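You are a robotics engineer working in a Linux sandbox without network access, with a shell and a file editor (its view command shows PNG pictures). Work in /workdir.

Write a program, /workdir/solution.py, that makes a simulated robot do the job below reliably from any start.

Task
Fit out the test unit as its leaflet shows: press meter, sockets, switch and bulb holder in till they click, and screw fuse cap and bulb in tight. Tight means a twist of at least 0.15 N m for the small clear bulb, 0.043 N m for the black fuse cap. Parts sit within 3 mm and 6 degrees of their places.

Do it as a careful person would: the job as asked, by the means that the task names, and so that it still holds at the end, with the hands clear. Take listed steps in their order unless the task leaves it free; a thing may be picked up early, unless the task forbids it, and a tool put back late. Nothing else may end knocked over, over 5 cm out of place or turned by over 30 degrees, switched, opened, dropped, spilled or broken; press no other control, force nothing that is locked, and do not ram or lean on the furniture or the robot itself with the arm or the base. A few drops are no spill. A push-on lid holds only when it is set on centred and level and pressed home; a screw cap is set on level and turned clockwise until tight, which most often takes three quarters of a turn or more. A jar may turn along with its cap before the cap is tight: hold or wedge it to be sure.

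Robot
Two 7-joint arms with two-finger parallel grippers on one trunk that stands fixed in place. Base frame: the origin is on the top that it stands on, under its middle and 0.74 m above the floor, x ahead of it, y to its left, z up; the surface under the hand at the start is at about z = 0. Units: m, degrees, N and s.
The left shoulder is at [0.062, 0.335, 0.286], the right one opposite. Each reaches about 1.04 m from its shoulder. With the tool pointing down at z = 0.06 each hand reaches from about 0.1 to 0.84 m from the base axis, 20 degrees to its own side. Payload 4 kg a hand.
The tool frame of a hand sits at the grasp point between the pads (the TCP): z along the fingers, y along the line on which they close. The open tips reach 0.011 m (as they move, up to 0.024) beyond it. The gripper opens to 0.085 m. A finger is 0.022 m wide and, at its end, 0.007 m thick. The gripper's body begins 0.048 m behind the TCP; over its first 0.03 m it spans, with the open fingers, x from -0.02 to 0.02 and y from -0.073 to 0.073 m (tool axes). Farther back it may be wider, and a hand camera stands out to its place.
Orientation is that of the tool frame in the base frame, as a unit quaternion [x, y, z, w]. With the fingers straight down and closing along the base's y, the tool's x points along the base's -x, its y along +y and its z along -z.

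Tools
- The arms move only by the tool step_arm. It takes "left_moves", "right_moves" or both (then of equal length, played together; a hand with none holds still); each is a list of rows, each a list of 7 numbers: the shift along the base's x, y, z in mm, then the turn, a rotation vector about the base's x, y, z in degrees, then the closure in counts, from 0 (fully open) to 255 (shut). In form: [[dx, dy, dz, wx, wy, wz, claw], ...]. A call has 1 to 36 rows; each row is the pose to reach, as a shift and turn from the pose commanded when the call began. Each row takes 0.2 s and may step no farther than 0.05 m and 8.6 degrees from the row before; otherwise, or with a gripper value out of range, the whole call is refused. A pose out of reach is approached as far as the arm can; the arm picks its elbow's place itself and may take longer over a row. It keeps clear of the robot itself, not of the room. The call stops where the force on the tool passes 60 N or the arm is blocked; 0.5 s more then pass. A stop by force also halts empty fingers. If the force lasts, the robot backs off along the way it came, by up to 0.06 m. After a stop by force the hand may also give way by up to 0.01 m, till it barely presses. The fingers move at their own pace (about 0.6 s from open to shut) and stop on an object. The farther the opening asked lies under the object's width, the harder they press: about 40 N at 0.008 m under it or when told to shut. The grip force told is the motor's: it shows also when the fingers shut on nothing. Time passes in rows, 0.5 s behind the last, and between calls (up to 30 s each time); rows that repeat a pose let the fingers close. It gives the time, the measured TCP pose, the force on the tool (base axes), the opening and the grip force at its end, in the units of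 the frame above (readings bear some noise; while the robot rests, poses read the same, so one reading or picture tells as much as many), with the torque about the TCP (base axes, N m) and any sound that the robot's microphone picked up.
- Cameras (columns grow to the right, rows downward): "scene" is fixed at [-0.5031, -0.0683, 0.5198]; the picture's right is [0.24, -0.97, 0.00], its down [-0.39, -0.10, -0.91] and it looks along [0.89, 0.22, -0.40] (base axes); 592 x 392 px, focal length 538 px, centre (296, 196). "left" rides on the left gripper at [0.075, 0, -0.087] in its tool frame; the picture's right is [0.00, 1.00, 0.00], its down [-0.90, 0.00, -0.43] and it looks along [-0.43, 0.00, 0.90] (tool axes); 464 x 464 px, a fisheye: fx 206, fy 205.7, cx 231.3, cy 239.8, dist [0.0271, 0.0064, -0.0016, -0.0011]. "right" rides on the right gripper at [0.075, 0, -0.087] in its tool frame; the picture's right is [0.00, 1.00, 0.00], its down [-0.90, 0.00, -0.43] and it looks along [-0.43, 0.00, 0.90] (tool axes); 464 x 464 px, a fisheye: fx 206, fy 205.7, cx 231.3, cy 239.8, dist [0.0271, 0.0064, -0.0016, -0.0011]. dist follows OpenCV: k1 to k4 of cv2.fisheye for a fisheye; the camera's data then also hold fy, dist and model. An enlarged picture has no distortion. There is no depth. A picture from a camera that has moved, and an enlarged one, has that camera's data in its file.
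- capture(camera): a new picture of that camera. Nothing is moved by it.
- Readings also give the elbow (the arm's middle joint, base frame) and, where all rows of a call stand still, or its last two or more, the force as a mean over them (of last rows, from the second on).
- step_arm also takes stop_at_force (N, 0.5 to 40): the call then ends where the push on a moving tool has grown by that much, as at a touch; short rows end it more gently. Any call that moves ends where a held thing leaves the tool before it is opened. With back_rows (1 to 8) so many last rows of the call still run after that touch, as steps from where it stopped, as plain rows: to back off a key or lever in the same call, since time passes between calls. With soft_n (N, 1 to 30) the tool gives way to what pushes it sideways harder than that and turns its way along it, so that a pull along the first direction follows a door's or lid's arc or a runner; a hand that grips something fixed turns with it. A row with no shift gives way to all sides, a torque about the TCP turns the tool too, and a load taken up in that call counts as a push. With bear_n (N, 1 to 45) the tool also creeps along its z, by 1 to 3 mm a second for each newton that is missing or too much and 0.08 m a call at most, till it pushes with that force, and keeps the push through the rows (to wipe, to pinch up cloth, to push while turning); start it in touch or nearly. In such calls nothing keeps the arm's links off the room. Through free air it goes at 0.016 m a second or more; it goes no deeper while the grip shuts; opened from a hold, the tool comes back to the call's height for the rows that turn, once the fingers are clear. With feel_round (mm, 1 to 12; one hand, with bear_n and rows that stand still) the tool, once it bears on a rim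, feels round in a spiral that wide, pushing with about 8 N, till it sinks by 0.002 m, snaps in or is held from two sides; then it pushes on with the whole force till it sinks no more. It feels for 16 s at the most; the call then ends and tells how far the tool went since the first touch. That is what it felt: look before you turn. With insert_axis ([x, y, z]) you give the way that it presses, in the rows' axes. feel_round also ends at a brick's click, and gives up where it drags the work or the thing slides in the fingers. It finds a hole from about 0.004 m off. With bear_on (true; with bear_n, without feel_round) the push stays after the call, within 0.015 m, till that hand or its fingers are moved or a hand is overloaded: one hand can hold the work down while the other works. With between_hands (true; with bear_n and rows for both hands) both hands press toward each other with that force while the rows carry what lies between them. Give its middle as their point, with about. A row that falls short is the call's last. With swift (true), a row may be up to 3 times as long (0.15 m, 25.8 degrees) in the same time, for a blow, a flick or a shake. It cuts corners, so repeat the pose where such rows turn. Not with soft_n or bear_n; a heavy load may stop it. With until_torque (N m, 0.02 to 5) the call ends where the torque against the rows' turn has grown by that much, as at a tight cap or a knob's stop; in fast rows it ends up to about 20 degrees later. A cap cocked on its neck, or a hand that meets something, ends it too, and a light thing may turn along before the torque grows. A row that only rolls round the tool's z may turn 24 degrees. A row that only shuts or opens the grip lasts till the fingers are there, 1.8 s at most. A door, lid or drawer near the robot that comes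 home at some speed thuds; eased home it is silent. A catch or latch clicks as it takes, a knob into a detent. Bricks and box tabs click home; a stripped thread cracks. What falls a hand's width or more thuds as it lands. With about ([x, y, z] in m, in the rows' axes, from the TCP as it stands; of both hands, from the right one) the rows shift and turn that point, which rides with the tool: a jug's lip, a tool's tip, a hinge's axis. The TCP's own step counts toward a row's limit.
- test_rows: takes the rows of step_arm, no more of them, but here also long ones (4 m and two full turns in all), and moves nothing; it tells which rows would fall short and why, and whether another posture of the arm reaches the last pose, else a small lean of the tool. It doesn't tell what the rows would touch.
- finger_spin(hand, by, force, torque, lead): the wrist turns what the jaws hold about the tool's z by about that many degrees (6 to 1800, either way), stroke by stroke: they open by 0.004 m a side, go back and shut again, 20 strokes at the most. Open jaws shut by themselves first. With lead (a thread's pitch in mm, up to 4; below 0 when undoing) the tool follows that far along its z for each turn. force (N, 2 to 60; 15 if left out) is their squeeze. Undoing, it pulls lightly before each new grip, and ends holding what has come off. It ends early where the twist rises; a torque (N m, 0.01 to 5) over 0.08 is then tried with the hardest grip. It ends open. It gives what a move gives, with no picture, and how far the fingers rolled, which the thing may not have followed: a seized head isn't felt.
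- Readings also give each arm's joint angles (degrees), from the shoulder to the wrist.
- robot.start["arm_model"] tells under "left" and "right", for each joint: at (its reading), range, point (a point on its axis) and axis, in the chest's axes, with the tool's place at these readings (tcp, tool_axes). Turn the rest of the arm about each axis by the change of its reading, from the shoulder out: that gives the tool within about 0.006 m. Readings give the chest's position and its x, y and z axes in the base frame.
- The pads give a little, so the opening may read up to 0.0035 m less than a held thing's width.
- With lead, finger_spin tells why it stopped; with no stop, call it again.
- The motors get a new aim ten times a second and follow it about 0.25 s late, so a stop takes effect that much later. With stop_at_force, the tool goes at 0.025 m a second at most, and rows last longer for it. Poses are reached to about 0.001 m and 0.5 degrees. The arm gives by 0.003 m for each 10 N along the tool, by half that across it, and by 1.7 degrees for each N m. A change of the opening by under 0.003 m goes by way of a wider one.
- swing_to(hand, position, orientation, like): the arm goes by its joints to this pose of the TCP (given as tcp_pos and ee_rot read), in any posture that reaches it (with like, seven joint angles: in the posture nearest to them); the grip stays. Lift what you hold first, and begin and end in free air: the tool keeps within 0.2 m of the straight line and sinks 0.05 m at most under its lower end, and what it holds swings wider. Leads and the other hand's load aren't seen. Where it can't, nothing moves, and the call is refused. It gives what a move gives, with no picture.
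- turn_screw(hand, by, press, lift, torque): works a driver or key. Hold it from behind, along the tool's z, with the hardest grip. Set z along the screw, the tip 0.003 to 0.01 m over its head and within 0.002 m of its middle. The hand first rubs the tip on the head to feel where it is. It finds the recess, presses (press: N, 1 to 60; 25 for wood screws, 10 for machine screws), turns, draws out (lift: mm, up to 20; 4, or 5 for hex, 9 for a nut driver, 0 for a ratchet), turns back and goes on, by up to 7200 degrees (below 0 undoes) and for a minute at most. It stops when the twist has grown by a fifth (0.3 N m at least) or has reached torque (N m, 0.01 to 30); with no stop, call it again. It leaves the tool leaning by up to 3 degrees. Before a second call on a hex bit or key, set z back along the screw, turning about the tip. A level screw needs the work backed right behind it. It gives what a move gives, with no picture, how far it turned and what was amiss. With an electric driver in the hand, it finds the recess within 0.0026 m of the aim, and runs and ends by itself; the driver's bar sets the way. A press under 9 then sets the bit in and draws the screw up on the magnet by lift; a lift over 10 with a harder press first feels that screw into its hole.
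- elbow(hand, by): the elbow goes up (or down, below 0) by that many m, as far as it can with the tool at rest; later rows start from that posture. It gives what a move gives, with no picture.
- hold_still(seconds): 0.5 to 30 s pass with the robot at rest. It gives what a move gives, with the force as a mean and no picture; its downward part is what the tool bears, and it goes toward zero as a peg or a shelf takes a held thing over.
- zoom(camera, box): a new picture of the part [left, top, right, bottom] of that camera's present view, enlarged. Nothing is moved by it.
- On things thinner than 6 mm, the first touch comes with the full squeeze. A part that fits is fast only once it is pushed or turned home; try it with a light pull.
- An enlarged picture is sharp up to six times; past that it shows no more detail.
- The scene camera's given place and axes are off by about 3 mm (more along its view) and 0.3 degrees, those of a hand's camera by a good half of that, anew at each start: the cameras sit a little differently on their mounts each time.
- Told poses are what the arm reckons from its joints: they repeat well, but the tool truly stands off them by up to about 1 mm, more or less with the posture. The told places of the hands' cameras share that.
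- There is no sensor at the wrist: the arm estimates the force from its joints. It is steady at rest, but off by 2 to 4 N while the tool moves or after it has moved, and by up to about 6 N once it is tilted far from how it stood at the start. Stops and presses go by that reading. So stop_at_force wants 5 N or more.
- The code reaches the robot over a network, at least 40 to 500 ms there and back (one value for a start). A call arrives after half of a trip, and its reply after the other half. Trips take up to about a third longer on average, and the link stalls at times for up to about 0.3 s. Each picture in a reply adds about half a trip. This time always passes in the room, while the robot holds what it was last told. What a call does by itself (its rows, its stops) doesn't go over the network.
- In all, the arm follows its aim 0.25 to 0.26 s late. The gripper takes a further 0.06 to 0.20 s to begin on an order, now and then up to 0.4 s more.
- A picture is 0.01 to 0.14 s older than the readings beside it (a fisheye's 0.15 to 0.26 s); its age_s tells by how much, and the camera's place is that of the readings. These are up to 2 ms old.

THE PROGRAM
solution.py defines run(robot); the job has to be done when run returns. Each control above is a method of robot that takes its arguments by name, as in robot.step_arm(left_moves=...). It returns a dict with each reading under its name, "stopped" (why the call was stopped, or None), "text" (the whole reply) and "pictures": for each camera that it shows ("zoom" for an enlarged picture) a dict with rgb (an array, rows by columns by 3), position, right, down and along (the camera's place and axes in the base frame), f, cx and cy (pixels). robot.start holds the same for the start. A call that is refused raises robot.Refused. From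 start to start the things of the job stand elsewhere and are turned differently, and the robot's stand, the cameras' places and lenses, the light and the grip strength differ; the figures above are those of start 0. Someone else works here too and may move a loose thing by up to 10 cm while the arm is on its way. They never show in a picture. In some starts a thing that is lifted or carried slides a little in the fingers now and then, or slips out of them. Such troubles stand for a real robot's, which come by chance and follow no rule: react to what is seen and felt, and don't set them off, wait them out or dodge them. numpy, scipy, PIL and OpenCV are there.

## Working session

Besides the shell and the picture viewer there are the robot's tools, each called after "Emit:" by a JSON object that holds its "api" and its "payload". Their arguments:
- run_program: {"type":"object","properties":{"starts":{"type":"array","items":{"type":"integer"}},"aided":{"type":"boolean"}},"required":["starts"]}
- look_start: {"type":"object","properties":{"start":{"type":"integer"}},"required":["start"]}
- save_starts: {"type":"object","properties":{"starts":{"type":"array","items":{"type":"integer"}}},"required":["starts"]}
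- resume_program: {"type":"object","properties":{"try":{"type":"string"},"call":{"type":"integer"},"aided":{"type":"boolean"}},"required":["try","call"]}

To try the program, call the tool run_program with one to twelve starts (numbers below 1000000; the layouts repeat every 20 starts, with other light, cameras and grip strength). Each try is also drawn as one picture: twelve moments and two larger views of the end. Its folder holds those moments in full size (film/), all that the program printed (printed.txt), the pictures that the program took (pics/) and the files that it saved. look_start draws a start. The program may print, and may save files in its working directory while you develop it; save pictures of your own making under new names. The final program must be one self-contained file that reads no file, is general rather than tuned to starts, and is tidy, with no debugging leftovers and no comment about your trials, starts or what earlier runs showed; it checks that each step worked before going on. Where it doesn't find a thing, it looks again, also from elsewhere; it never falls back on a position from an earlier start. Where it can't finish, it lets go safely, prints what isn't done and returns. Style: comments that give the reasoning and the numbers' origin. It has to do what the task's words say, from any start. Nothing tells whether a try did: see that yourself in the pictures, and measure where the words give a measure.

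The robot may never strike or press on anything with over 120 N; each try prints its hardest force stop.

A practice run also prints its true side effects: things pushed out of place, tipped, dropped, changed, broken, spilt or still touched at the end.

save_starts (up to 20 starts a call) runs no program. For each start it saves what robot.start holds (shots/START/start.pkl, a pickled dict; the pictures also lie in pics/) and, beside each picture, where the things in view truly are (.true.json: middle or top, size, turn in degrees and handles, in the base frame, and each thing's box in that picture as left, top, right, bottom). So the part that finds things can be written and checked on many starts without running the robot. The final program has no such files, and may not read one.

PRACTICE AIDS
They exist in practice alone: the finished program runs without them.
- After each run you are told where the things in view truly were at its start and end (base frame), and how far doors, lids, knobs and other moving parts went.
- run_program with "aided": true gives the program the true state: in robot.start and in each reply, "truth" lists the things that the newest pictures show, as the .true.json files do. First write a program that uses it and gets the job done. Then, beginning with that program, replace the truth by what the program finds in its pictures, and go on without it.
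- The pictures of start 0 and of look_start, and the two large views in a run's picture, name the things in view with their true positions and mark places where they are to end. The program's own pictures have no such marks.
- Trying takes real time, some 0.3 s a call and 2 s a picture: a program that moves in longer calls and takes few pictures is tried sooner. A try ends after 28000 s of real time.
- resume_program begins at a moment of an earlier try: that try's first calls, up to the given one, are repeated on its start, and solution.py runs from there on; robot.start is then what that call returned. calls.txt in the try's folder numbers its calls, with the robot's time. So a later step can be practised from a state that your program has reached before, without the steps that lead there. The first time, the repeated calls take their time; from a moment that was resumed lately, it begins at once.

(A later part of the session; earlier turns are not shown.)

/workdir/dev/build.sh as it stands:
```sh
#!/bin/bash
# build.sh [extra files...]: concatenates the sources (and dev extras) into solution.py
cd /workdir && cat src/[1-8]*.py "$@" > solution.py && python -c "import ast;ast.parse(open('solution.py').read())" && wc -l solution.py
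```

Emit:
{"api": "run_program", "payload": {"starts": [192,193,194,195,196,197,198,199,205,214,213,212]}}

```text
start 192: the program ran to its end; ended at 762 s after 297 calls; force stops 0; side effects: none; picture: runs/024_start192/film.png
truly, at the start (base frame, m): panel meter middle [0.544, 0.302, 0.015], turned 107.0 degrees; black socket module middle [0.275, 0.307, 0.015], turned 96.0 degrees; white socket module middle [0.326, 0.367, 0.015], turned -166.0 degrees; red switch module middle [0.142, 0.204, 0.013], turned -16.0 degrees; black fuse cap middle [0.108, -0.203, 0.017], turned 50.0 degrees; white bulb holder middle [0.211, 0.181, 0.019], turned -58.0 degrees; small clear bulb middle [0.135, -0.01, 0.037], turned 147.0 degrees; test unit leaflet middle [0.474, -0.097, 0.133], turned -136.0 degrees; bulb stand middle [0.21, -0.101, 0.013], turned -135.0 degrees
truly, at the end (base frame, m): panel meter middle [0.39, 0.116, 0.051], turned -135.0 degrees; black socket module middle [0.352, 0.174, 0.051], turned 45.0 degrees; white socket module middle [0.311, 0.133, 0.051], turned -135.0 degrees; red switch module middle [0.276, 0.097, 0.055], turned 45.0 degrees; black fuse cap middle [0.248, 0.07, 0.057], turned 36.0 degrees; white bulb holder middle [0.311, 0.04, 0.063], turned -136.0 degrees; small clear bulb middle [0.311, 0.04, 0.097], turned -180.0 degrees; test unit leaflet middle [0.474, -0.097, 0.133], turned -136.0 degrees; bulb stand middle [0.21, -0.101, 0.013], turned -135.0 degrees
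bulb holder: it is no longer where it was seen
All parts are fitted.

start 193: the program ran to its end; ended at 668 s after 238 calls; force stops 0; side effects: none; picture: runs/024_start193/film.png
truly, at the start (base frame, m): panel meter middle [0.249, 0.239, 0.015], turned -23.0 degrees; black socket module middle [0.72, 0.259, 0.015], turned 151.0 degrees; white socket module middle [0.487, 0.303, 0.015], turned 100.0 degrees; red switch module middle [0.18, 0.093, 0.013], turned 35.0 degrees; black fuse cap middle [0.226, 0.049, 0.017], turned -119.0 degrees; white bulb holder middle [0.165, 0.163, 0.019], turned -117.0 degrees; small clear bulb middle [0.344, -0.012, 0.037], turned 168.0 degrees; test unit leaflet middle [0.537, -0.03, 0.133], turned -134.0 degrees; bulb stand middle [0.245, -0.066, 0.013], turned -135.0 degrees
truly, at the end (base frame, m): panel meter middle [0.426, 0.151, 0.051], turned -135.0 degrees; black socket module middle [0.387, 0.209, 0.051], turned 45.0 degrees; white socket module middle [0.346, 0.168, 0.051], turned 45.0 degrees; red switch module middle [0.311, 0.133, 0.055], turned 45.0 degrees; black fuse cap middle [0.284, 0.105, 0.057], turned -60.0 degrees; white bulb holder middle [0.346, 0.075, 0.063], turned -135.0 degrees; small clear bulb middle [0.346, 0.075, 0.097], turned 172.0 degrees; test unit leaflet middle [0.537, -0.03, 0.133], turned -134.0 degrees; bulb stand middle [0.245, -0.066, 0.013], turned -135.0 degrees
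All parts are fitted.

start 194: the program ran to its end; ended at 714 s after 279 calls; force stops 0; side effects: none; picture: runs/024_start194/film.png
truly, at the start (base frame, m): panel meter middle [0.117, 0.076, 0.015], turned 164.0 degrees; black socket module middle [0.415, 0.126, 0.015], turned -85.0 degrees; white socket module middle [0.314, -0.079, 0.015], turned 160.0 degrees; red switch module middle [0.064, -0.052, 0.013], turned -167.0 degrees; black fuse cap middle [0.244, 0.216, 0.017], turned 153.0 degrees; white bulb holder middle [-0.061, -0.146, 0.019], turned -75.0 degrees; small clear bulb middle [0.13, -0.071, 0.037], turned 148.0 degrees; test unit leaflet middle [0.435, -0.15, 0.133], turned -135.0 degrees; bulb stand middle [0.139, -0.172, 0.013], turned -135.0 degrees
truly, at the end (base frame, m): panel meter middle [0.32, 0.045, 0.051], turned -135.0 degrees; black socket module middle [0.281, 0.103, 0.051], turned -135.0 degrees; white socket module middle [0.24, 0.062, 0.051], turned 45.0 degrees; red switch module middle [0.205, 0.027, 0.055], turned 46.0 degrees; black fuse cap middle [0.177, -0.001, 0.057], turned 154.0 degrees; white bulb holder middle [0.24, -0.031, 0.063], turned 45.0 degrees; small clear bulb middle [0.24, -0.031, 0.097], turned 179.0 degrees; test unit leaflet middle [0.435, -0.15, 0.133], turned -135.0 degrees
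All parts are fitted.

start 195: the program ran to its end; ended at 899 s after 364 calls; force stops 0; side effects: none; picture: runs/024_start195/film.png
truly, at the start (base frame, m): panel meter middle [0.539, 0.172, 0.015], turned 26.0 degrees; black socket module middle [0.26, 0.303, 0.015], turned 12.0 degrees; white socket module middle [0.317, -0.056, 0.015], turned 74.0 degrees; red switch module middle [0.186, -0.295, 0.013], turned 11.0 degrees; black fuse cap middle [0.243, -0.091, 0.017], turned 147.0 degrees; white bulb holder middle [0.122, 0.082, 0.019], turned -45.0 degrees; small clear bulb middle [0.078, -0.106, 0.037], turned 99.0 degrees; test unit leaflet middle [0.465, -0.106, 0.133], turned -136.0 degrees; bulb stand middle [0.175, -0.136, 0.013], turned -135.0 degrees
truly, at the end (base frame, m): panel meter middle [0.355, 0.081, 0.051], turned -135.0 degrees; black socket module middle [0.317, 0.139, 0.051], turned 45.0 degrees; white socket module middle [0.276, 0.098, 0.051], turned -135.0 degrees; red switch module middle [0.24, 0.062, 0.055], turned 44.0 degrees; black fuse cap middle [0.213, 0.035, 0.057], turned -150.0 degrees; white bulb holder middle [0.276, 0.004, 0.063], turned -44.0 degrees; small clear bulb middle [0.276, 0.004, 0.097], turned 130.0 degrees; test unit leaflet middle [0.465, -0.106, 0.133], turned -136.0 degrees
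meter: the hand was stopped on its way (stopped in row 7 (right hand): the held thing left the tool; the commanded pose is now the measured one)
meter: it is no longer where it was seen
switch: the hand was stopped on its way (stopped in row 2 (left hand): the held thing left the tool; the commanded pose is now the measured one)
All parts are fitted.

start 196: the program ran to its end; ended at 735 s after 272 calls; force stops 0; side effects: none; picture: runs/024_start196/film.png
truly, at the start (base frame, m): panel meter middle [0.491, 0.274, 0.015], turned -150.0 degrees; black socket module middle [0.59, 0.336, 0.015], turned -33.0 degrees; white socket module middle [0.278, 0.243, 0.015], turned 64.0 degrees; red switch module middle [0.11, 0.165, 0.013], turned 152.0 degrees; black fuse cap middle [0.085, -0.069, 0.017], turned -69.0 degrees; white bulb holder middle [0.216, 0.193, 0.019], turned -13.0 degrees; small clear bulb middle [0.157, -0.002, 0.037], turned 40.0 degrees; test unit leaflet middle [0.562, -0.007, 0.133], turned -132.0 degrees; bulb stand middle [0.21, -0.101, 0.013], turned -135.0 degrees
truly, at the end (base frame, m): panel meter middle [0.39, 0.116, 0.051], turned -135.0 degrees; black socket module middle [0.352, 0.174, 0.051], turned -135.0 degrees; white socket module middle [0.311, 0.133, 0.051], turned 45.0 degrees; red switch module middle [0.276, 0.098, 0.055], turned -136.0 degrees; black fuse cap middle [0.248, 0.07, 0.057], turned -40.0 degrees; white bulb holder middle [0.311, 0.04, 0.063], turned -45.0 degrees; small clear bulb middle [0.311, 0.04, 0.097], turned -4.0 degrees; test unit leaflet middle [0.562, -0.007, 0.133], turned -132.0 degrees; bulb stand middle [0.21, -0.101, 0.013], turned -135.0 degrees
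switch: it is no longer where it was seen
All parts are fitted.

start 197: the program ran to its end; ended at 586 s after 246 calls; force stops 0; side effects: none; picture: runs/024_start197/film.png
truly, at the start (base frame, m): panel meter middle [0.286, -0.107, 0.015], turned 51.0 degrees; black socket module middle [0.416, 0.201, 0.015], turned 80.0 degrees; white socket module middle [0.353, 0.318, 0.015], turned 60.0 degrees; red switch module middle [0.408, 0.058, 0.013], turned -136.0 degrees; black fuse cap middle [0.108, 0.047, 0.017], turned -9.0 degrees; white bulb holder middle [0.282, 0.203, 0.019], turned -41.0 degrees; small clear bulb middle [0.187, -0.206, 0.037], turned -139.0 degrees; test unit leaflet middle [0.435, -0.15, 0.133], turned -135.0 degrees; bulb stand middle [0.139, -0.172, 0.013], turned -135.0 degrees
truly, at the end (base frame, m): panel meter middle [0.32, 0.045, 0.051], turned -135.0 degrees; black socket module middle [0.281, 0.103, 0.051], turned 45.0 degrees; white socket module middle [0.24, 0.062, 0.051], turned 45.0 degrees; red switch module middle [0.205, 0.027, 0.055], turned -135.0 degrees; black fuse cap middle [0.177, -0.001, 0.057], turned 23.0 degrees; white bulb holder middle [0.24, -0.031, 0.063], turned -45.0 degrees; small clear bulb middle [0.24, -0.031, 0.097], turned -124.0 degrees; test unit leaflet middle [0.435, -0.15, 0.133], turned -135.0 degrees
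switch: it is no longer where it was seen
All parts are fitted.

start 198: the program ran to its end; ended at 610 s after 234 calls; force stops 0; side effects: none; picture: runs/024_start198/film.png
truly, at the start (base frame, m): panel meter middle [0.476, 0.443, 0.015], turned 113.0 degrees; black socket module middle [0.407, 0.363, 0.015], turned -140.0 degrees; white socket module middle [0.301, 0.322, 0.015], turned -51.0 degrees; red switch module middle [0.045, 0.097, 0.013], turned -98.0 degrees; black fuse cap middle [0.202, 0.227, 0.017], turned 85.0 degrees; white bulb holder middle [0.109, 0.126, 0.019], turned -172.0 degrees; small clear bulb middle [0.379, 0.079, 0.037], turned -30.0 degrees; test unit leaflet middle [0.501, 0.003, 0.133], turned -135.0 degrees; bulb stand middle [0.21, -0.03, 0.013], turned -135.0 degrees
truly, at the end (base frame, m): panel meter middle [0.39, 0.187, 0.051], turned -135.0 degrees; black socket module middle [0.352, 0.245, 0.051], turned -135.0 degrees; white socket module middle [0.311, 0.204, 0.051], turned -135.0 degrees; red switch module middle [0.276, 0.168, 0.055], turned -135.0 degrees; black fuse cap middle [0.248, 0.141, 0.057], turned 57.0 degrees; white bulb holder middle [0.311, 0.11, 0.063], turned 135.0 degrees; small clear bulb middle [0.311, 0.11, 0.097], turned -104.0 degrees; test unit leaflet middle [0.501, 0.003, 0.133], turned -135.0 degrees; bulb stand middle [0.21, -0.03, 0.013], turned -135.0 degrees
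All parts are fitted.

start 199: the program ran to its end; ended at 954 s after 341 calls; force stops 0; side effects: none; picture: runs/024_start199/film.png
truly, at the start (base frame, m): panel meter middle [0.156, 0.147, 0.015], turned 116.0 degrees; black socket module middle [0.227, 0.289, 0.015], turned 148.0 degrees; white socket module middle [0.474, 0.289, 0.015], turned 62.0 degrees; red switch module middle [0.095, -0.029, 0.013], turned -63.0 degrees; black fuse cap middle [0.128, -0.243, 0.017], turned 128.0 degrees; white bulb holder middle [0.275, -0.083, 0.019], turned 113.0 degrees; small clear bulb middle [0.246, -0.283, 0.037], turned -83.0 degrees; test unit leaflet middle [0.455, -0.121, 0.133], turned -136.0 degrees; bulb stand middle [0.175, -0.136, 0.013], turned -135.0 degrees
truly, at the end (base frame, m): panel meter middle [0.355, 0.081, 0.051], turned -135.0 degrees; black socket module middle [0.317, 0.139, 0.051], turned -135.0 degrees; white socket module middle [0.276, 0.098, 0.051], turned 45.0 degrees; red switch module middle [0.24, 0.062, 0.055], turned -135.0 degrees; black fuse cap middle [0.213, 0.035, 0.057], turned 97.0 degrees; white bulb holder middle [0.276, 0.004, 0.063], turned 136.0 degrees; small clear bulb middle [0.276, 0.004, 0.097], turned -54.0 degrees; test unit leaflet middle [0.455, -0.121, 0.133], turned -136.0 degrees
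bulb: it can't be made out in the hand
bulb: it can't be made out in the hand
All parts are fitted.

start 205: the program ran to its end; ended at 802 s after 295 calls; force stops 0; side effects: none; picture: runs/024_start205/film.png
truly, at the start (base frame, m): panel meter middle [0.409, 0.279, 0.015], turned -118.0 degrees; black socket module middle [0.272, 0.327, 0.015], turned -109.0 degrees; white socket module middle [0.237, 0.26, 0.015], turned -103.0 degrees; red switch module middle [0.456, 0.089, 0.013], turned 140.0 degrees; black fuse cap middle [0.24, 0.077, 0.017], turned -46.0 degrees; white bulb holder middle [0.464, -0.261, 0.019], turned -134.0 degrees; small clear bulb middle [0.406, -0.046, 0.019], turned -99.0 degrees; test unit leaflet middle [0.597, 0.054, 0.133], turned -86.0 degrees; bulb stand middle [0.42, -0.123, 0.013], turned -90.0 degrees
truly, at the end (base frame, m): panel meter middle [0.394, 0.158, 0.051], turned -90.0 degrees; black socket module middle [0.326, 0.172, 0.051], turned -90.0 degrees; white socket module middle [0.326, 0.114, 0.051], turned -90.0 degrees; red switch module middle [0.326, 0.064, 0.055], turned 90.0 degrees; black fuse cap middle [0.326, 0.025, 0.057], turned 18.0 degrees; white bulb holder middle [0.392, 0.048, 0.063], turned -89.0 degrees; small clear bulb middle [0.392, 0.048, 0.097], turned -157.0 degrees; test unit leaflet middle [0.597, 0.054, 0.133], turned -86.0 degrees; bulb stand middle [0.421, -0.124, 0.013], turned -89.0 degrees
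All parts are fitted.

start 214: the program ran to its end; ended at 728 s after 276 calls; force stops 0; side effects: none; picture: runs/024_start214/film.png
truly, at the start (base frame, m): panel meter middle [0.117, 0.076, 0.015], turned 164.0 degrees; black socket module middle [0.415, 0.126, 0.015], turned -85.0 degrees; white socket module middle [0.314, -0.079, 0.015], turned 160.0 degrees; red switch module middle [0.064, -0.052, 0.013], turned -167.0 degrees; black fuse cap middle [0.244, 0.216, 0.017], turned 153.0 degrees; white bulb holder middle [-0.061, -0.146, 0.019], turned -75.0 degrees; small clear bulb middle [0.13, -0.071, 0.037], turned 148.0 degrees; test unit leaflet middle [0.435, -0.15, 0.133], turned -135.0 degrees; bulb stand middle [0.139, -0.172, 0.013], turned -135.0 degrees
truly, at the end (base frame, m): panel meter middle [0.32, 0.045, 0.051], turned -135.0 degrees; black socket module middle [0.281, 0.103, 0.051], turned -135.0 degrees; white socket module middle [0.24, 0.062, 0.051], turned -135.0 degrees; red switch module middle [0.205, 0.027, 0.055], turned 45.0 degrees; black fuse cap middle [0.177, -0.001, 0.057], turned 112.0 degrees; white bulb holder middle [0.24, -0.031, 0.063], turned -135.0 degrees; small clear bulb middle [0.24, -0.031, 0.097], turned -180.0 degrees; test unit leaflet middle [0.435, -0.15, 0.133], turned -135.0 degrees
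All parts are fitted.

start 213: the program ran to its end; ended at 748 s after 253 calls; force stops 0; side effects: none; picture: runs/024_start213/film.png
truly, at the start (base frame, m): panel meter middle [0.249, 0.239, 0.015], turned -23.0 degrees; black socket module middle [0.72, 0.259, 0.015], turned 151.0 degrees; white socket module middle [0.487, 0.303, 0.015], turned 100.0 degrees; red switch module middle [0.18, 0.093, 0.013], turned 35.0 degrees; black fuse cap middle [0.226, 0.049, 0.017], turned -119.0 degrees; white bulb holder middle [0.165, 0.163, 0.019], turned -117.0 degrees; small clear bulb middle [0.344, -0.012, 0.037], turned 168.0 degrees; test unit leaflet middle [0.537, -0.03, 0.133], turned -134.0 degrees; bulb stand middle [0.245, -0.066, 0.013], turned -135.0 degrees
truly, at the end (base frame, m): panel meter middle [0.426, 0.151, 0.051], turned -135.0 degrees; black socket module middle [0.387, 0.209, 0.051], turned 45.0 degrees; white socket module middle [0.346, 0.168, 0.051], turned 45.0 degrees; red switch module middle [0.311, 0.133, 0.055], turned 44.0 degrees; black fuse cap middle [0.284, 0.105, 0.057], turned -59.0 degrees; white bulb holder middle [0.346, 0.075, 0.063], turned -135.0 degrees; small clear bulb middle [0.346, 0.075, 0.097], turned 157.0 degrees; test unit leaflet middle [0.537, -0.03, 0.133], turned -134.0 degrees; bulb stand middle [0.245, -0.066, 0.013], turned -135.0 degrees
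All parts are fitted.

start 212: the program ran to its end; ended at 1150 s after 416 calls; force stops 0; side effects: none; picture: runs/024_start212/film.png
truly, at the start (base frame, m): panel meter middle [0.544, 0.302, 0.015], turned 107.0 degrees; black socket module middle [0.275, 0.307, 0.015], turned 96.0 degrees; white socket module middle [0.326, 0.367, 0.015], turned -166.0 degrees; red switch module middle [0.142, 0.204, 0.013], turned -16.0 degrees; black fuse cap middle [0.108, -0.203, 0.017], turned 50.0 degrees; white bulb holder middle [0.211, 0.181, 0.019], turned -58.0 degrees; small clear bulb middle [0.135, -0.01, 0.037], turned 147.0 degrees; test unit leaflet middle [0.474, -0.097, 0.133], turned -136.0 degrees; bulb stand middle [0.21, -0.101, 0.013], turned -135.0 degrees
truly, at the end (base frame, m): panel meter middle [0.39, 0.116, 0.051], turned -135.0 degrees; black socket module middle [0.352, 0.174, 0.051], turned 45.0 degrees; white socket module middle [0.311, 0.133, 0.051], turned -135.0 degrees; red switch module middle [0.276, 0.097, 0.055], turned 46.0 degrees; black fuse cap middle [0.248, 0.07, 0.057], turned 146.0 degrees; white bulb holder middle [0.311, 0.04, 0.063], turned -135.0 degrees; small clear bulb middle [0.311, 0.04, 0.097], turned 145.0 degrees; test unit leaflet middle [0.474, -0.097, 0.133], turned -136.0 degrees; bulb stand middle [0.21, -0.101, 0.013], turned -135.0 degrees
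meter: the hand was stopped on its way (stopped in row 9 (left hand): the held thing left the tool; the commanded pose is now the measured one)
bulb holder: it has slid in the fingers
bulb: the fingers didn't close on it
bulb: it slipped out of the fingers
All parts are fitted.
```

```bash
cd /workdir && ls runs | head -30; ls view | head -40; ls runs/023_start185/pics | tail -6; cat dev/mont.py
```

```text
002_start14
003_start9
004_start11
005_start11
005_start14
005_start7
006_start9
007_start11
008_start5
009_start11
010_start11
011_start11
012_start20
012_start25
012_start34
012_start39
013_start21
013_start22
013_start23
013_start24
013_start26
013_start27
013_start28
013_start33
013_start35
013_start36
013_start37
013_start38
014_start40
014_start49
a.png
all_left_0.png
all_left_10.png
all_right_0.png
all_right_10.png
all_scene_0.png
all_scene_10.png
b.png
340_zoom.json
340_zoom.png
379_zoom.json
379_zoom.png
380_zoom.json
380_zoom.png
import sys,cv2,numpy as np,os
# mont.py out ncols scale files...
out,n,sc=sys.argv[1],int(sys.argv[2]),float(sys.argv[3])
ims=[]
for f in sys.argv[4:]:
    im=cv2.imread(f)
    if sc!=1: im=cv2.resize(im,None,fx=sc,fy=sc,interpolation=cv2.INTER_AREA if sc<1 else cv2.INTER_CUBIC)
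    cv2.putText(im,os.path.basename(f)[:-4],(3,12),0,0.4,(0,255,255),1); ims.append(im)
H=max(i.shape[0] for i in ims);W=max(i.shape[1] for i in ims)
ims=[np.pad(i,((0,H-i.shape[0]),(0,W-i.shape[1]),(0,0))) for i in ims]
while len(ims)%n: ims.append(ims[0]*0)
cv2.imwrite(out,np.vstack([np.hstack(ims[i:i+n]) for i in range(0,len(ims),n)]))
```

```bash
cd /workdir; fs=""; for r in runs/023_start* runs/024_start*; do f=$(ls $r/pics/*zoom.png | tail -2 | head -1); cp $f /tmp/$(basename $r | cut -c10-).png; fs="$fs /tmp/$(basename $r | cut -c10-).png"; done; python dev/mont.py view/a.png 6 0.6 $fs; python -c "
import cv2; print(cv2.imread('view/a.png').shape)"; grep -n "zoom\|capture" runs/024_start199/calls.txt | tail -50 | tr '\n' ';' | cut -c1-1500; ls runs/024_start199/pics | grep png | tail -50 | tr '\n' ' '
```

```text
(1112, 1668, 3)
192:192 504.2 s zoom;193:193 508.6 s zoom;194:194 509.1 s zoom;195:195 509.7 s capture;196:196 510.4 s zoom;199:199 524.1 s zoom;201:201 528.7 s zoom;203:203 530.4 s zoom;207:207 537.6 s zoom;208:208 538.6 s zoom;214:214 551.5 s zoom;215:215 552.1 s zoom;219:219 559.2 s zoom;220:220 561.0 s zoom;221:221 561.6 s capture;226:226 576.3 s zoom;228:228 581.4 s zoom;232:232 589.5 s zoom;233:233 590.5 s zoom;239:239 605.2 s zoom;240:240 608.3 s zoom;241:241 608.8 s zoom;242:242 609.4 s capture;245:245 615.4 s zoom;247:247 620.4 s zoom;251:251 627.8 s zoom;253:253 631.0 s zoom;254:254 632.0 s zoom;261:261 648.4 s zoom;262:262 660.0 s zoom;263:263 660.5 s zoom;264:264 661.1 s capture;267:267 668.1 s zoom;269:269 673.1 s zoom;273:273 680.2 s zoom;275:275 684.1 s zoom;276:276 685.1 s zoom;284:284 703.6 s zoom;288:288 723.8 s zoom;290:290 731.8 s zoom;291:291 753.2 s zoom;292:292 753.8 s zoom;293:293 754.4 s capture;295:295 759.0 s zoom;297:297 764.2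 s zoom;299:299 765.7 s zoom;303:303 773.0 s zoom;304:304 773.9 s zoom;339:339 951.2 s zoom;340:340 951.9 s zoom;
230_zoom.png 231_zoom.png 232_zoom.png 233_left.png 234_zoom.png 238_zoom.png 240_zoom.png 242_zoom.png 246_zoom.png 247_zoom.png 254_zoom.png 255_zoom.png 259_zoom.png 260_zoom.png 261_left.png 266_zoom.png 269_zoom.png 273_zoom.png 274_zoom.png 280_zoom.png 281_zoom.png 282_zoom.png 283_left.png 287_zoom.png 289_zoom.png 293_zoom.png 295_zoom.png 296_zoom.png 304_zoom.png 305_zoom.png 306_zoom.png 307_left.png 310_zoom.png 312_zoom.png 317_zoom.png 319_zoom.png 320_zoom.png 328_zoom.png 333_zoom.png 335_zoom.png 336_zoom.png 337_zoom.png 338_left.png 341_zoom.png 343_zoom.png 345_zoom.png 349_zoom.png 350_zoom.png 389_zoom.png 390_zoom.png 
```

View /workdir/view/a.png

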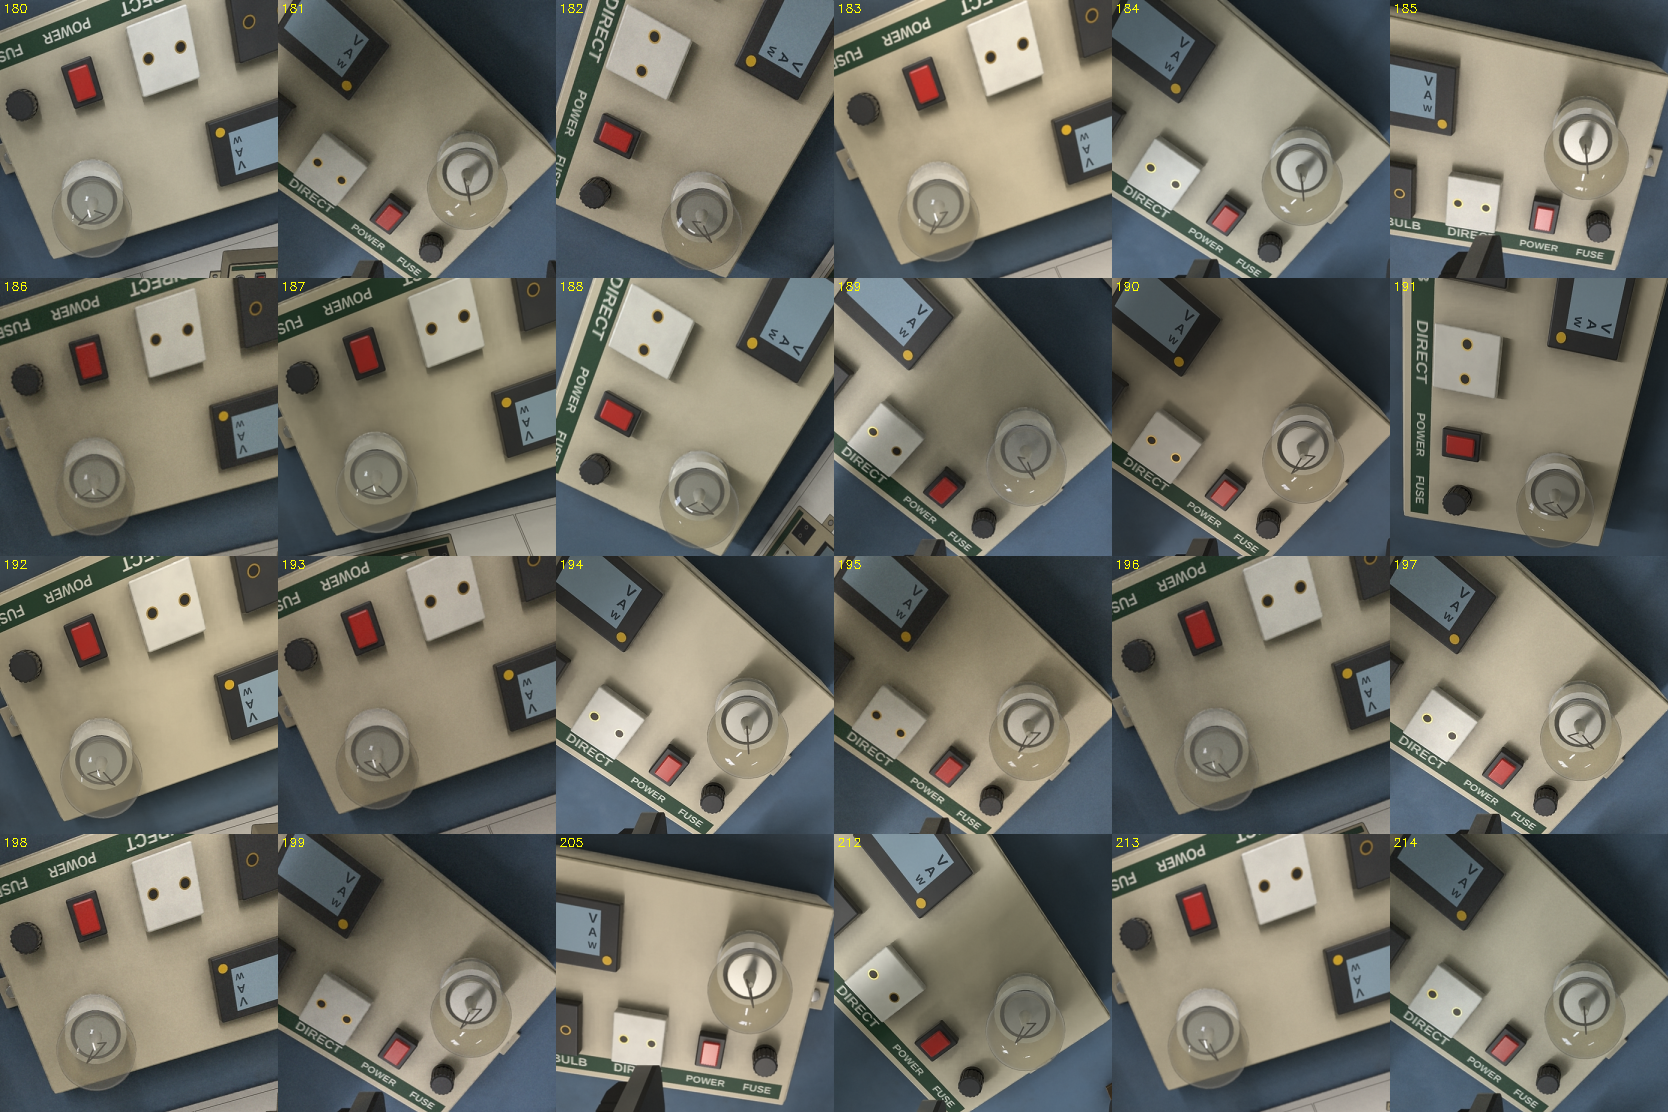

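```bash
cd /workdir && p=runs/024_start199/pics; python dev/mont.py view/a.png 4 0.9 $p/{287,289,293,295,296,304,310,312,317,319,320,328,341,345,349,350}_zoom.png; sed -n 243,306p runs/024_start199/calls.txt | awk '{printf "%s %s %s; ",$1,$2,$4}'
```

```text
243 612.7 step_arm; 244 615.1 step_arm; 245 615.4 zoom; 246 620.0 step_arm; 247 620.4 zoom; 248 622.2 step_arm; 249 625.0 step_arm; 250 627.5 step_arm; 251 627.8 zoom; 252 630.7 step_arm; 253 631.0 zoom; 254 632.0 zoom; 255 634.4 step_arm; 256 637.6 step_arm; 257 641.2 step_arm; 258 642.6 step_arm; 259 645.5 step_arm; 260 648.1 step_arm; 261 648.4 zoom; 262 660.0 zoom; 263 660.5 zoom; 264 661.1 capture; 265 664.7 step_arm; 266 667.8 step_arm; 267 668.1 zoom; 268 672.7 step_arm; 269 673.1 zoom; 270 674.9 step_arm; 271 677.5 step_arm; 272 679.9 step_arm; 273 680.2 zoom; 274 683.8 step_arm; 275 684.1 zoom; 276 685.1 zoom; 277 687.4 step_arm; 278 690.3 step_arm; 279 694.5 step_arm; 280 695.9 step_arm; 281 698.5 step_arm; 282 702.0 step_arm; 283 703.2 step_arm; 284 703.6 zoom; 285 718.7 step_arm; 286 722.0 step_arm; 287 723.5 step_arm; 288 723.8 zoom; 289 731.5 step_arm; 290 731.8 zoom; 291 753.2 zoom; 292 753.8 zoom; 293 754.4 capture; 294 758.6 step_arm; 295 759.0 zoom; 296 763.9 step_arm; 297 764.2 zoom; 298 765.4 step_arm; 299 765.7 zoom; 300 767.8 step_arm; 301 770.4 step_arm; 302 772.7 step_arm; 303 773.0 zoom; 304 773.9 zoom; 305 776.6 step_arm; 306 780.3 step_arm; 
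```

View /workdir/view/a.png

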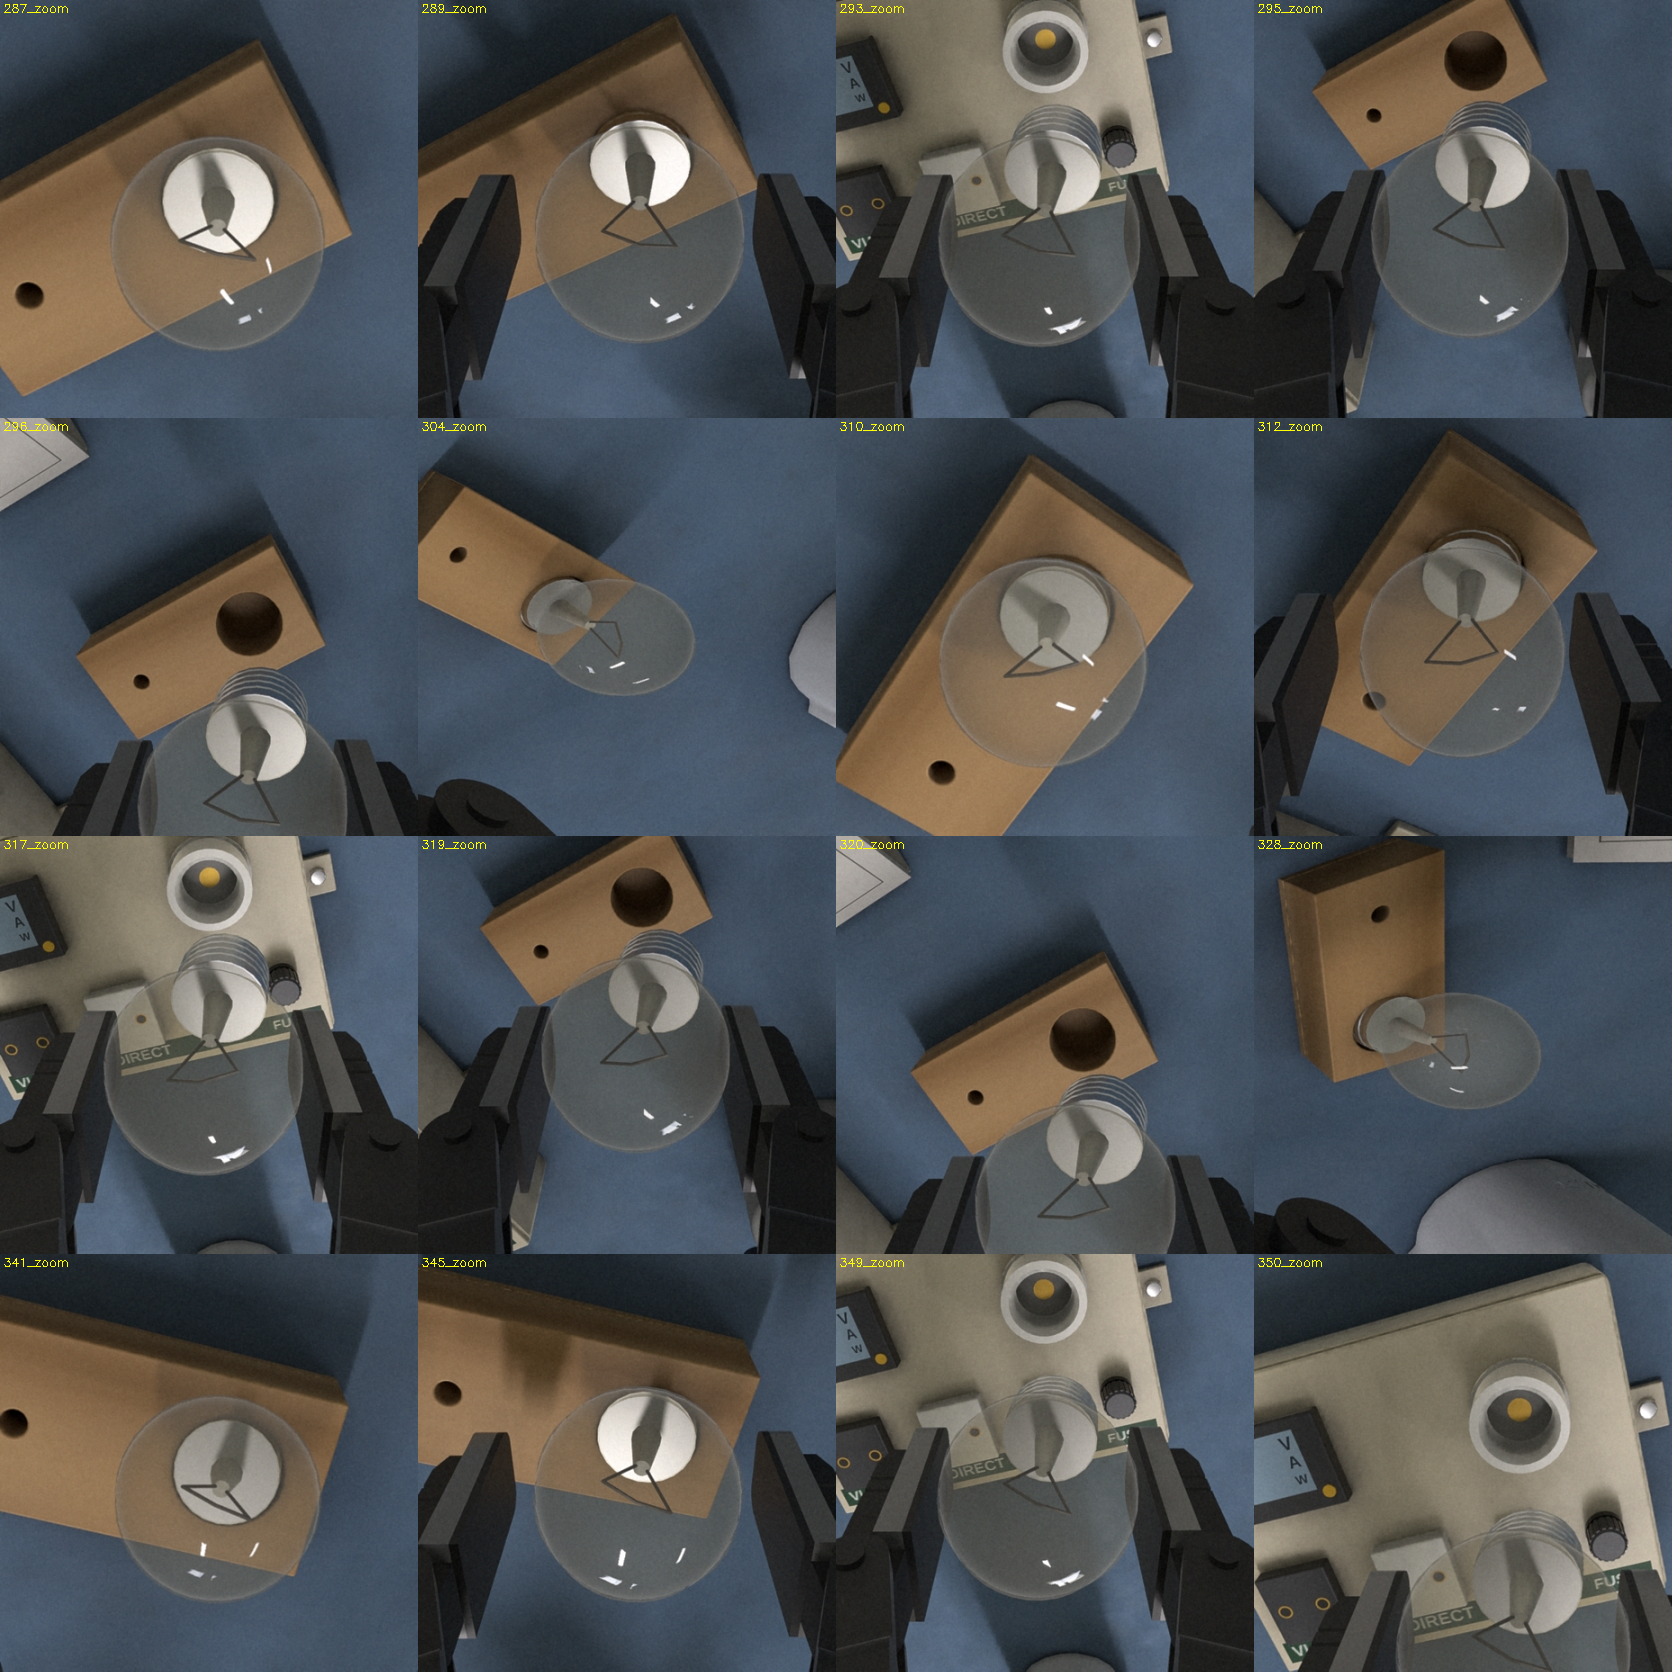

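```bash
cd /workdir && cat dev/core.py; cat runs/024_start199/pics/293_zoom.json; ls runs/024_start199/pics | head -20; cat dev/t_held.py
```

```text
import glob,pickle,sys
for _f in sorted(glob.glob('/workdir/src/[1-8]*.py')): exec(compile(open(_f).read(),_f,'exec'))
def told(c):
    T=np.eye(4); T[:3,3]=np.array(c['position'])*1000; T[:3,:3]=Rotation.from_matrix(np.stack([c['right'],c['down'],c['along']],1)).as_matrix(); return T
def mkview(c,mount=(0,)*6): return View(c,told(c)@moved(np.eye(4),np.array(mount,float)))
def tcp(c):
    T=np.eye(4); T[:3,3]=c['p']*1000; T[:3,:3]=c['R']; return T
def draw(view,things,others=(),text=''):
    im=(255*(view.rgb[...,::-1]/255.)**.7).astype(np.uint8).copy()
    for t in things:
        P,_,_=visible_outline(t,[o for o in [*things,*others] if o is not t],view.eye)
        for p in view.project(P): cv2.circle(im,tuple(np.round(p*8).astype(int).tolist()),5,(0,255,0),-1,cv2.LINE_AA,3)
    cv2.putText(im,text,(3,12),0,.45,(0,255,255),1)
    return im
def grid(ims,n,out='/workdir/view/a.png',sc=1):
    ims=[cv2.resize(i,None,fx=sc,fy=sc,interpolation=cv2.INTER_AREA) for i in ims]
    while len(ims)%n: ims.append(ims[0]*0)
    cv2.imwrite(out,np.vstack([np.hstack(ims[i:i+n]) for i in range(0,len(ims),n)]))
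def short(T): return np.round(np.r_[T[:3,3],Rotation.from_matrix(T[:3,:3]).as_euler('ZYX',degrees=True)],2).tolist()
np.set_printoptions(suppress=True,linewidth=200,precision=2)

import json,time
NAMES={'panel meter':'meter','black socket module':'black socket','white socket module':'white socket','red switch module':'switch','black fuse cap':'fuse cap','white bulb holder':'bulb holder','small clear bulb':'bulb','bulb stand':'stand','test unit leaflet':'leaflet'}
def truth_of(s):
    T={}
    for c in ('scene','right','left'):
        for t in json.load(open(f'/workdir/shots/{s%20}/pics/000_{c}.true.json'))['things']:
            if t['name'] in NAMES: T[NAMES[t['name']]]=t
    if s%20==14: T['bulb holder']=dict(centre=[-.061,-.146,.019],yaw=0,tilt=0)
    return T
class Still:
    class Refused(Exception): pass
    def __init__(s,start): s.start=pickle.load(open(f'/workdir/shots/{start}/start.pkl','rb'))
def true_bench(s):
    b=Bench(Still(s%20)); T=truth_of(s)
    for t in b.loose():
        d=T[t.name]; c=1000*np.array(d['centre'])
        t.pose=t.resting(pose(*c,d['yaw'],d['tilt'])@pose(*-t.centre))
    if s%20==5: p=b.parts[6]; p.pose=p.resting(pose(372,-32,0,-21.6,77))
    b.unit.pose=b.stand.pose@pose(-225,-60)
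    d=T['leaflet']; c=1000*np.array(d['centre']); b.leaflet.pose=pose(*c[:2],0,d['yaw'])@pose(y=-96)
    rear=apply(inv(b.unit.pose)@b.leaflet.pose,b.leaflet.corners)[:,1].max(); b.wall.pose=b.unit.pose@pose(y=rear)
    return b
def grabbed(run):
    """yields (record, bench, patches) saved by grab.py, rebuilt with the present sources"""
    for o in pickle.load(open(f'/tmp/grab_{run}.pkl','rb')):
        b=Bench(Still(int(run.split('start')[-1])%20)); b.bare=o['bare']; b.arm=b.arms[o['arm']]
        for t in (b.unit,b.stand,b.leaflet,b.wall,*b.parts): t.pose=o['poses'].get(t.name)
        for p,f in zip(b.parts,o['fitted']): f and b.count_as_fitted(p)
        for a,(r,m) in zip(b.arms,o['arms']): a.reading,a.mount=r,m
        P=[]
        for v,c,reach,cell in o['patches']:
            w=View.__new__(View); w.__dict__=v; P.append(Patch(w,b.scenery(),c,reach,cell))
        yield o,b,P
_MODELS={t.name:t for t in [Thing('unit',UNIT),Thing('stand',STAND),*parts_in_order(),TRUNK]}
def fits(run):
    """yields (record, thing, view, others) saved by dumpfits.py, with the present models and white balance"""
    o=Still(0); o.start=pickle.load(open(f'/workdir/runs/{run}/calls.pkl','rb'))[2]; b=Bench(o)
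    M=dict(_MODELS,**{t.name:t for t in (b.leaflet,b.wall,b.table)})
    for e in pickle.load(open(f'/tmp/fits_{run}.pkl','rb')):
        L=itertools.cycle(LINKS); others=[(hand_model(w) if n=='hand' else next(L) if n=='link' else M[n]).at(P) for n,P,w in e['others']]
        v=View.__new__(View); v.__dict__.update(e['view']); hands=[x for x in others if x.name=='hand']
        k=int(np.argmin([norm(h.pose[:3,3]-v.eye) for h in hands])); e['hand']=hands[k].pose; e['arm']=k
        v.rgb=np.maximum((np.float32(v.rgb)+TOE)*np.float32(b.arms[k].gains)-TOE,0)
        yield e,M[e['name']].at(e['pose']),v,others
{"position": [0.3151, -0.0595, 0.3123], "right": [-0.8628, -0.5056, -0.0004], "down": [-0.4569, 0.7794, 0.4287], "along": [-0.2164, 0.3701, -0.9035], "f": 579.6, "cx": 232.9, "cy": 134.2, "age_s": 0.194}000_left.json
000_left.png
000_right.json
000_right.png
000_scene.json
000_scene.png
003_zoom.json
003_zoom.png
008_zoom.json
008_zoom.png
009_right.json
009_right.png
010_zoom.json
010_zoom.png
011_right.json
011_right.png
012_zoom.json
012_zoom.png
014_zoom.json
014_zoom.png
exec(open('/workdir/dev/core.py').read())
n_all=0
for f in sorted(glob.glob('/tmp/fits_01[78]*')):
  run=f[10:-4]
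  for n,g in itertools.groupby(fits(run),key=lambda x:x[0]['n']):
    g=[x for x in g if x[0]['who']=='measure_held']
    if len(g)!=5: continue
    ms=[fit(t,v,o,*e['a']) for e,t,v,o in g]; e,t,v,o=g[0]; n_all+=1
    firm,slid=ms[0],max(ms[1:],key=lambda m:m.found)
    T=[d for d in e['truth'] or () if NAMES.get(d['name'])==t.name]
    if slid.found>1.1*firm.found and T:
        c=1000*np.array(T[0]['centre']); rays=[unit_length(apply(m.where,t.corners)-v.eye) for m in (firm,slid)]
        apart=norm(rays[0]-rays[1],axis=1).max()*norm(t.middle-v.eye)
        print(run[2:3],run[-2:],n,t.name[:7],'ratio %.2f share %.2f/%.2f apart %.1f'%(slid.found/max(firm.found,1),firm.share,slid.share,apart),'err',(c-t.at(firm.where).middle).round(1),(c-t.at(slid.where).middle).round(1),'tilt',T[0]['tilt'],round(tilt_of(firm.where)),round(tilt_of(slid.where)),flush=True)
print(n_all)
```

```bash
cd /workdir && cp solution.py /tmp/solution_023.py && cp solution.py dev/solution_023.py && dev/build.sh dev/rec.py dev/hooks.py; cat dev/hooks.py dev/dumpfits.py
```

```text
1925 solution.py
def _wrap(cls,name,after=None,before=None):
    f=getattr(cls,name)
    def g(self,*a,**k):
        c=before(self,*a,**k) if before else None
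        r=f(self,*a,**k)
        if after: after(self,r,c,*a,**k)
        return r
    setattr(cls,name,g)
_wrap(Bench,'identify',lambda s,r,c,P,*g:r and _log('   rec',len(P),P[0].centre.round(),r[0].name,'%.2f'%r[0].merit,np.round(_short(r[0].pose)),_err(r[0])))
_wrap(Bench,'refine',lambda s,r,c,t,*a,**k:_log('  refine',t.name,r,'%.2f'%_fit_last[-1],step_between(c,t.pose),_err(t)),lambda s,t,*a,**k:t.pose)
_wrap(Bench,'scan',lambda s,r,c:_log(' scan puzzles',[(t.name,round(float(t.merit),2),t.middle.round().tolist()) for t in r],'missing',[t.name for t in s.missing()]))
_wrap(Bench,'is_gone',lambda s,r,c,t,*a:r and _log('  gone',t.name))
_wrap(Bench,'go_and_look',None,lambda s,t,*a:_log(' look at',t.mean(0).round()))
_wrap(Bench,'find_unit',lambda s,r,c:_log(' unit',r,_short(s.unit.pose),_short(s.leaflet.pose)))
_wrap(Arm,'calibrate',lambda s,r,c:_log(' mount',s.side,step_between(s.told_mount,s.mount)))
_wrap(Fitter,'measure_held',lambda s,r,c:_log('  held',step_between(c,s.bench.arm.held.pose),r,[(m.found,round(m.share,2)) for m in _matches[-5:]].__repr__().replace('np.int64','').replace('np.float64','').replace('(','').replace(')',''),_err(s.bench.arm.held.at(s.bench.arm.pose@s.bench.arm.held.pose))),lambda s:s.bench.arm.held.pose)
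_wrap(Fitter,'carry_out',None,lambda s,m:_log('MOVE',m.part.name,m.arm.side,'->',m.target.host.name if m.target.host else 'table',_short(m.target.where),'grasp %.1f w %.0f/%d src %.1f tgt %.1f'%(m.grasp.cost,m.grasp.width,m.grasp.opening,m.source.cost,m.target.cost),_short(m.grasp.hold@DOWNWARD)))
_fit,_fit_last,_matches=fit,[0],[]
def fit(*a,**k):
    r=_fit(*a,**k); _fit_last.append(r.share); _matches.append(r); return r
_N={'panel meter':'meter','black socket module':'black socket','white socket module':'white socket','red switch module':'switch','black fuse cap':'fuse cap','white bulb holder':'bulb holder','small clear bulb':'bulb','bulb stand':'stand'}
def _err(t):
    for d in _Rec.truth or ():
        if _N.get(d['name'])==t.name: return 'true%s tilt %s'%((1000*np.array(d['centre'])-t.middle).round(),d['tilt'])
    return ''
_init=Setback.__init__
def _sb(s,*a): _init(s,*a); _log('SETBACK',*a)
Setback.__init__=_sb
_run=run
def run(robot,save=True):
    try: _run(_Rec(robot,save))
    except Exception: _log('CRASH',_tb.format_exc()); raise
# dumpfits.py run... : replays each run's own solution and pickles the inputs of every fit made by refine / measure_held / calibrate
import sys,pickle,numpy as np
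def calls(d):
    f=open(d+'/calls.pkl','rb')
    while True:
        try: yield pickle.load(f)
        except Exception: return
for run in sys.argv[1:]:
    d='/workdir/runs/'+run
    G={}; exec(compile(open(d+'/solution.py').read(),d+'/solution.py','exec'),G); G['_Rec'].out='/dev/null'; G['print']=lambda *a,**k:None
    class Replay:
        class Refused(Exception): pass
        def __init__(s): s.it=calls(d); s.start=next(s.it)[2]
        def __getattr__(s,name):
            def call(**k):
                n,_,r=next(s.it); assert n==name,(n,name,G['_Rec'].n)
                if isinstance(r,str): raise s.Refused(r)
                return r
            return call
    f0=G['fit']; keep=[]; pics={}
    def fit(t,v,o,*a,**k):
        r=f0(t,v,o,*a,**k); fr=sys._getframe(1); who=fr.f_code.co_name
        if who=='<genexpr>': who=fr.f_back.f_code.co_name
        if who in('refine','measure_held'):
            n=G['_Rec'].n
            if n not in pics: pics[n]=dict(v.__dict__,rgb=v.rgb.astype(np.uint8))
            keep.append(dict(n=n,who=who,name=t.name,pose=t.pose,a=a,k=k,res=tuple(r),view=pics[n],truth=G['_Rec'].truth,others=[(x.name,x.pose,round(2*abs(x.solids[0].corners[:,1]).min()) if x.name=='hand' else 0) for x in o]))
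        return r
    G['fit']=fit
    try: G['run'](Replay(),False)
    except Exception as e: print('ended',repr(e))
    pickle.dump(keep,open(f'/tmp/fits_{run}.pkl','wb')); print(run,len(keep),flush=True)
```

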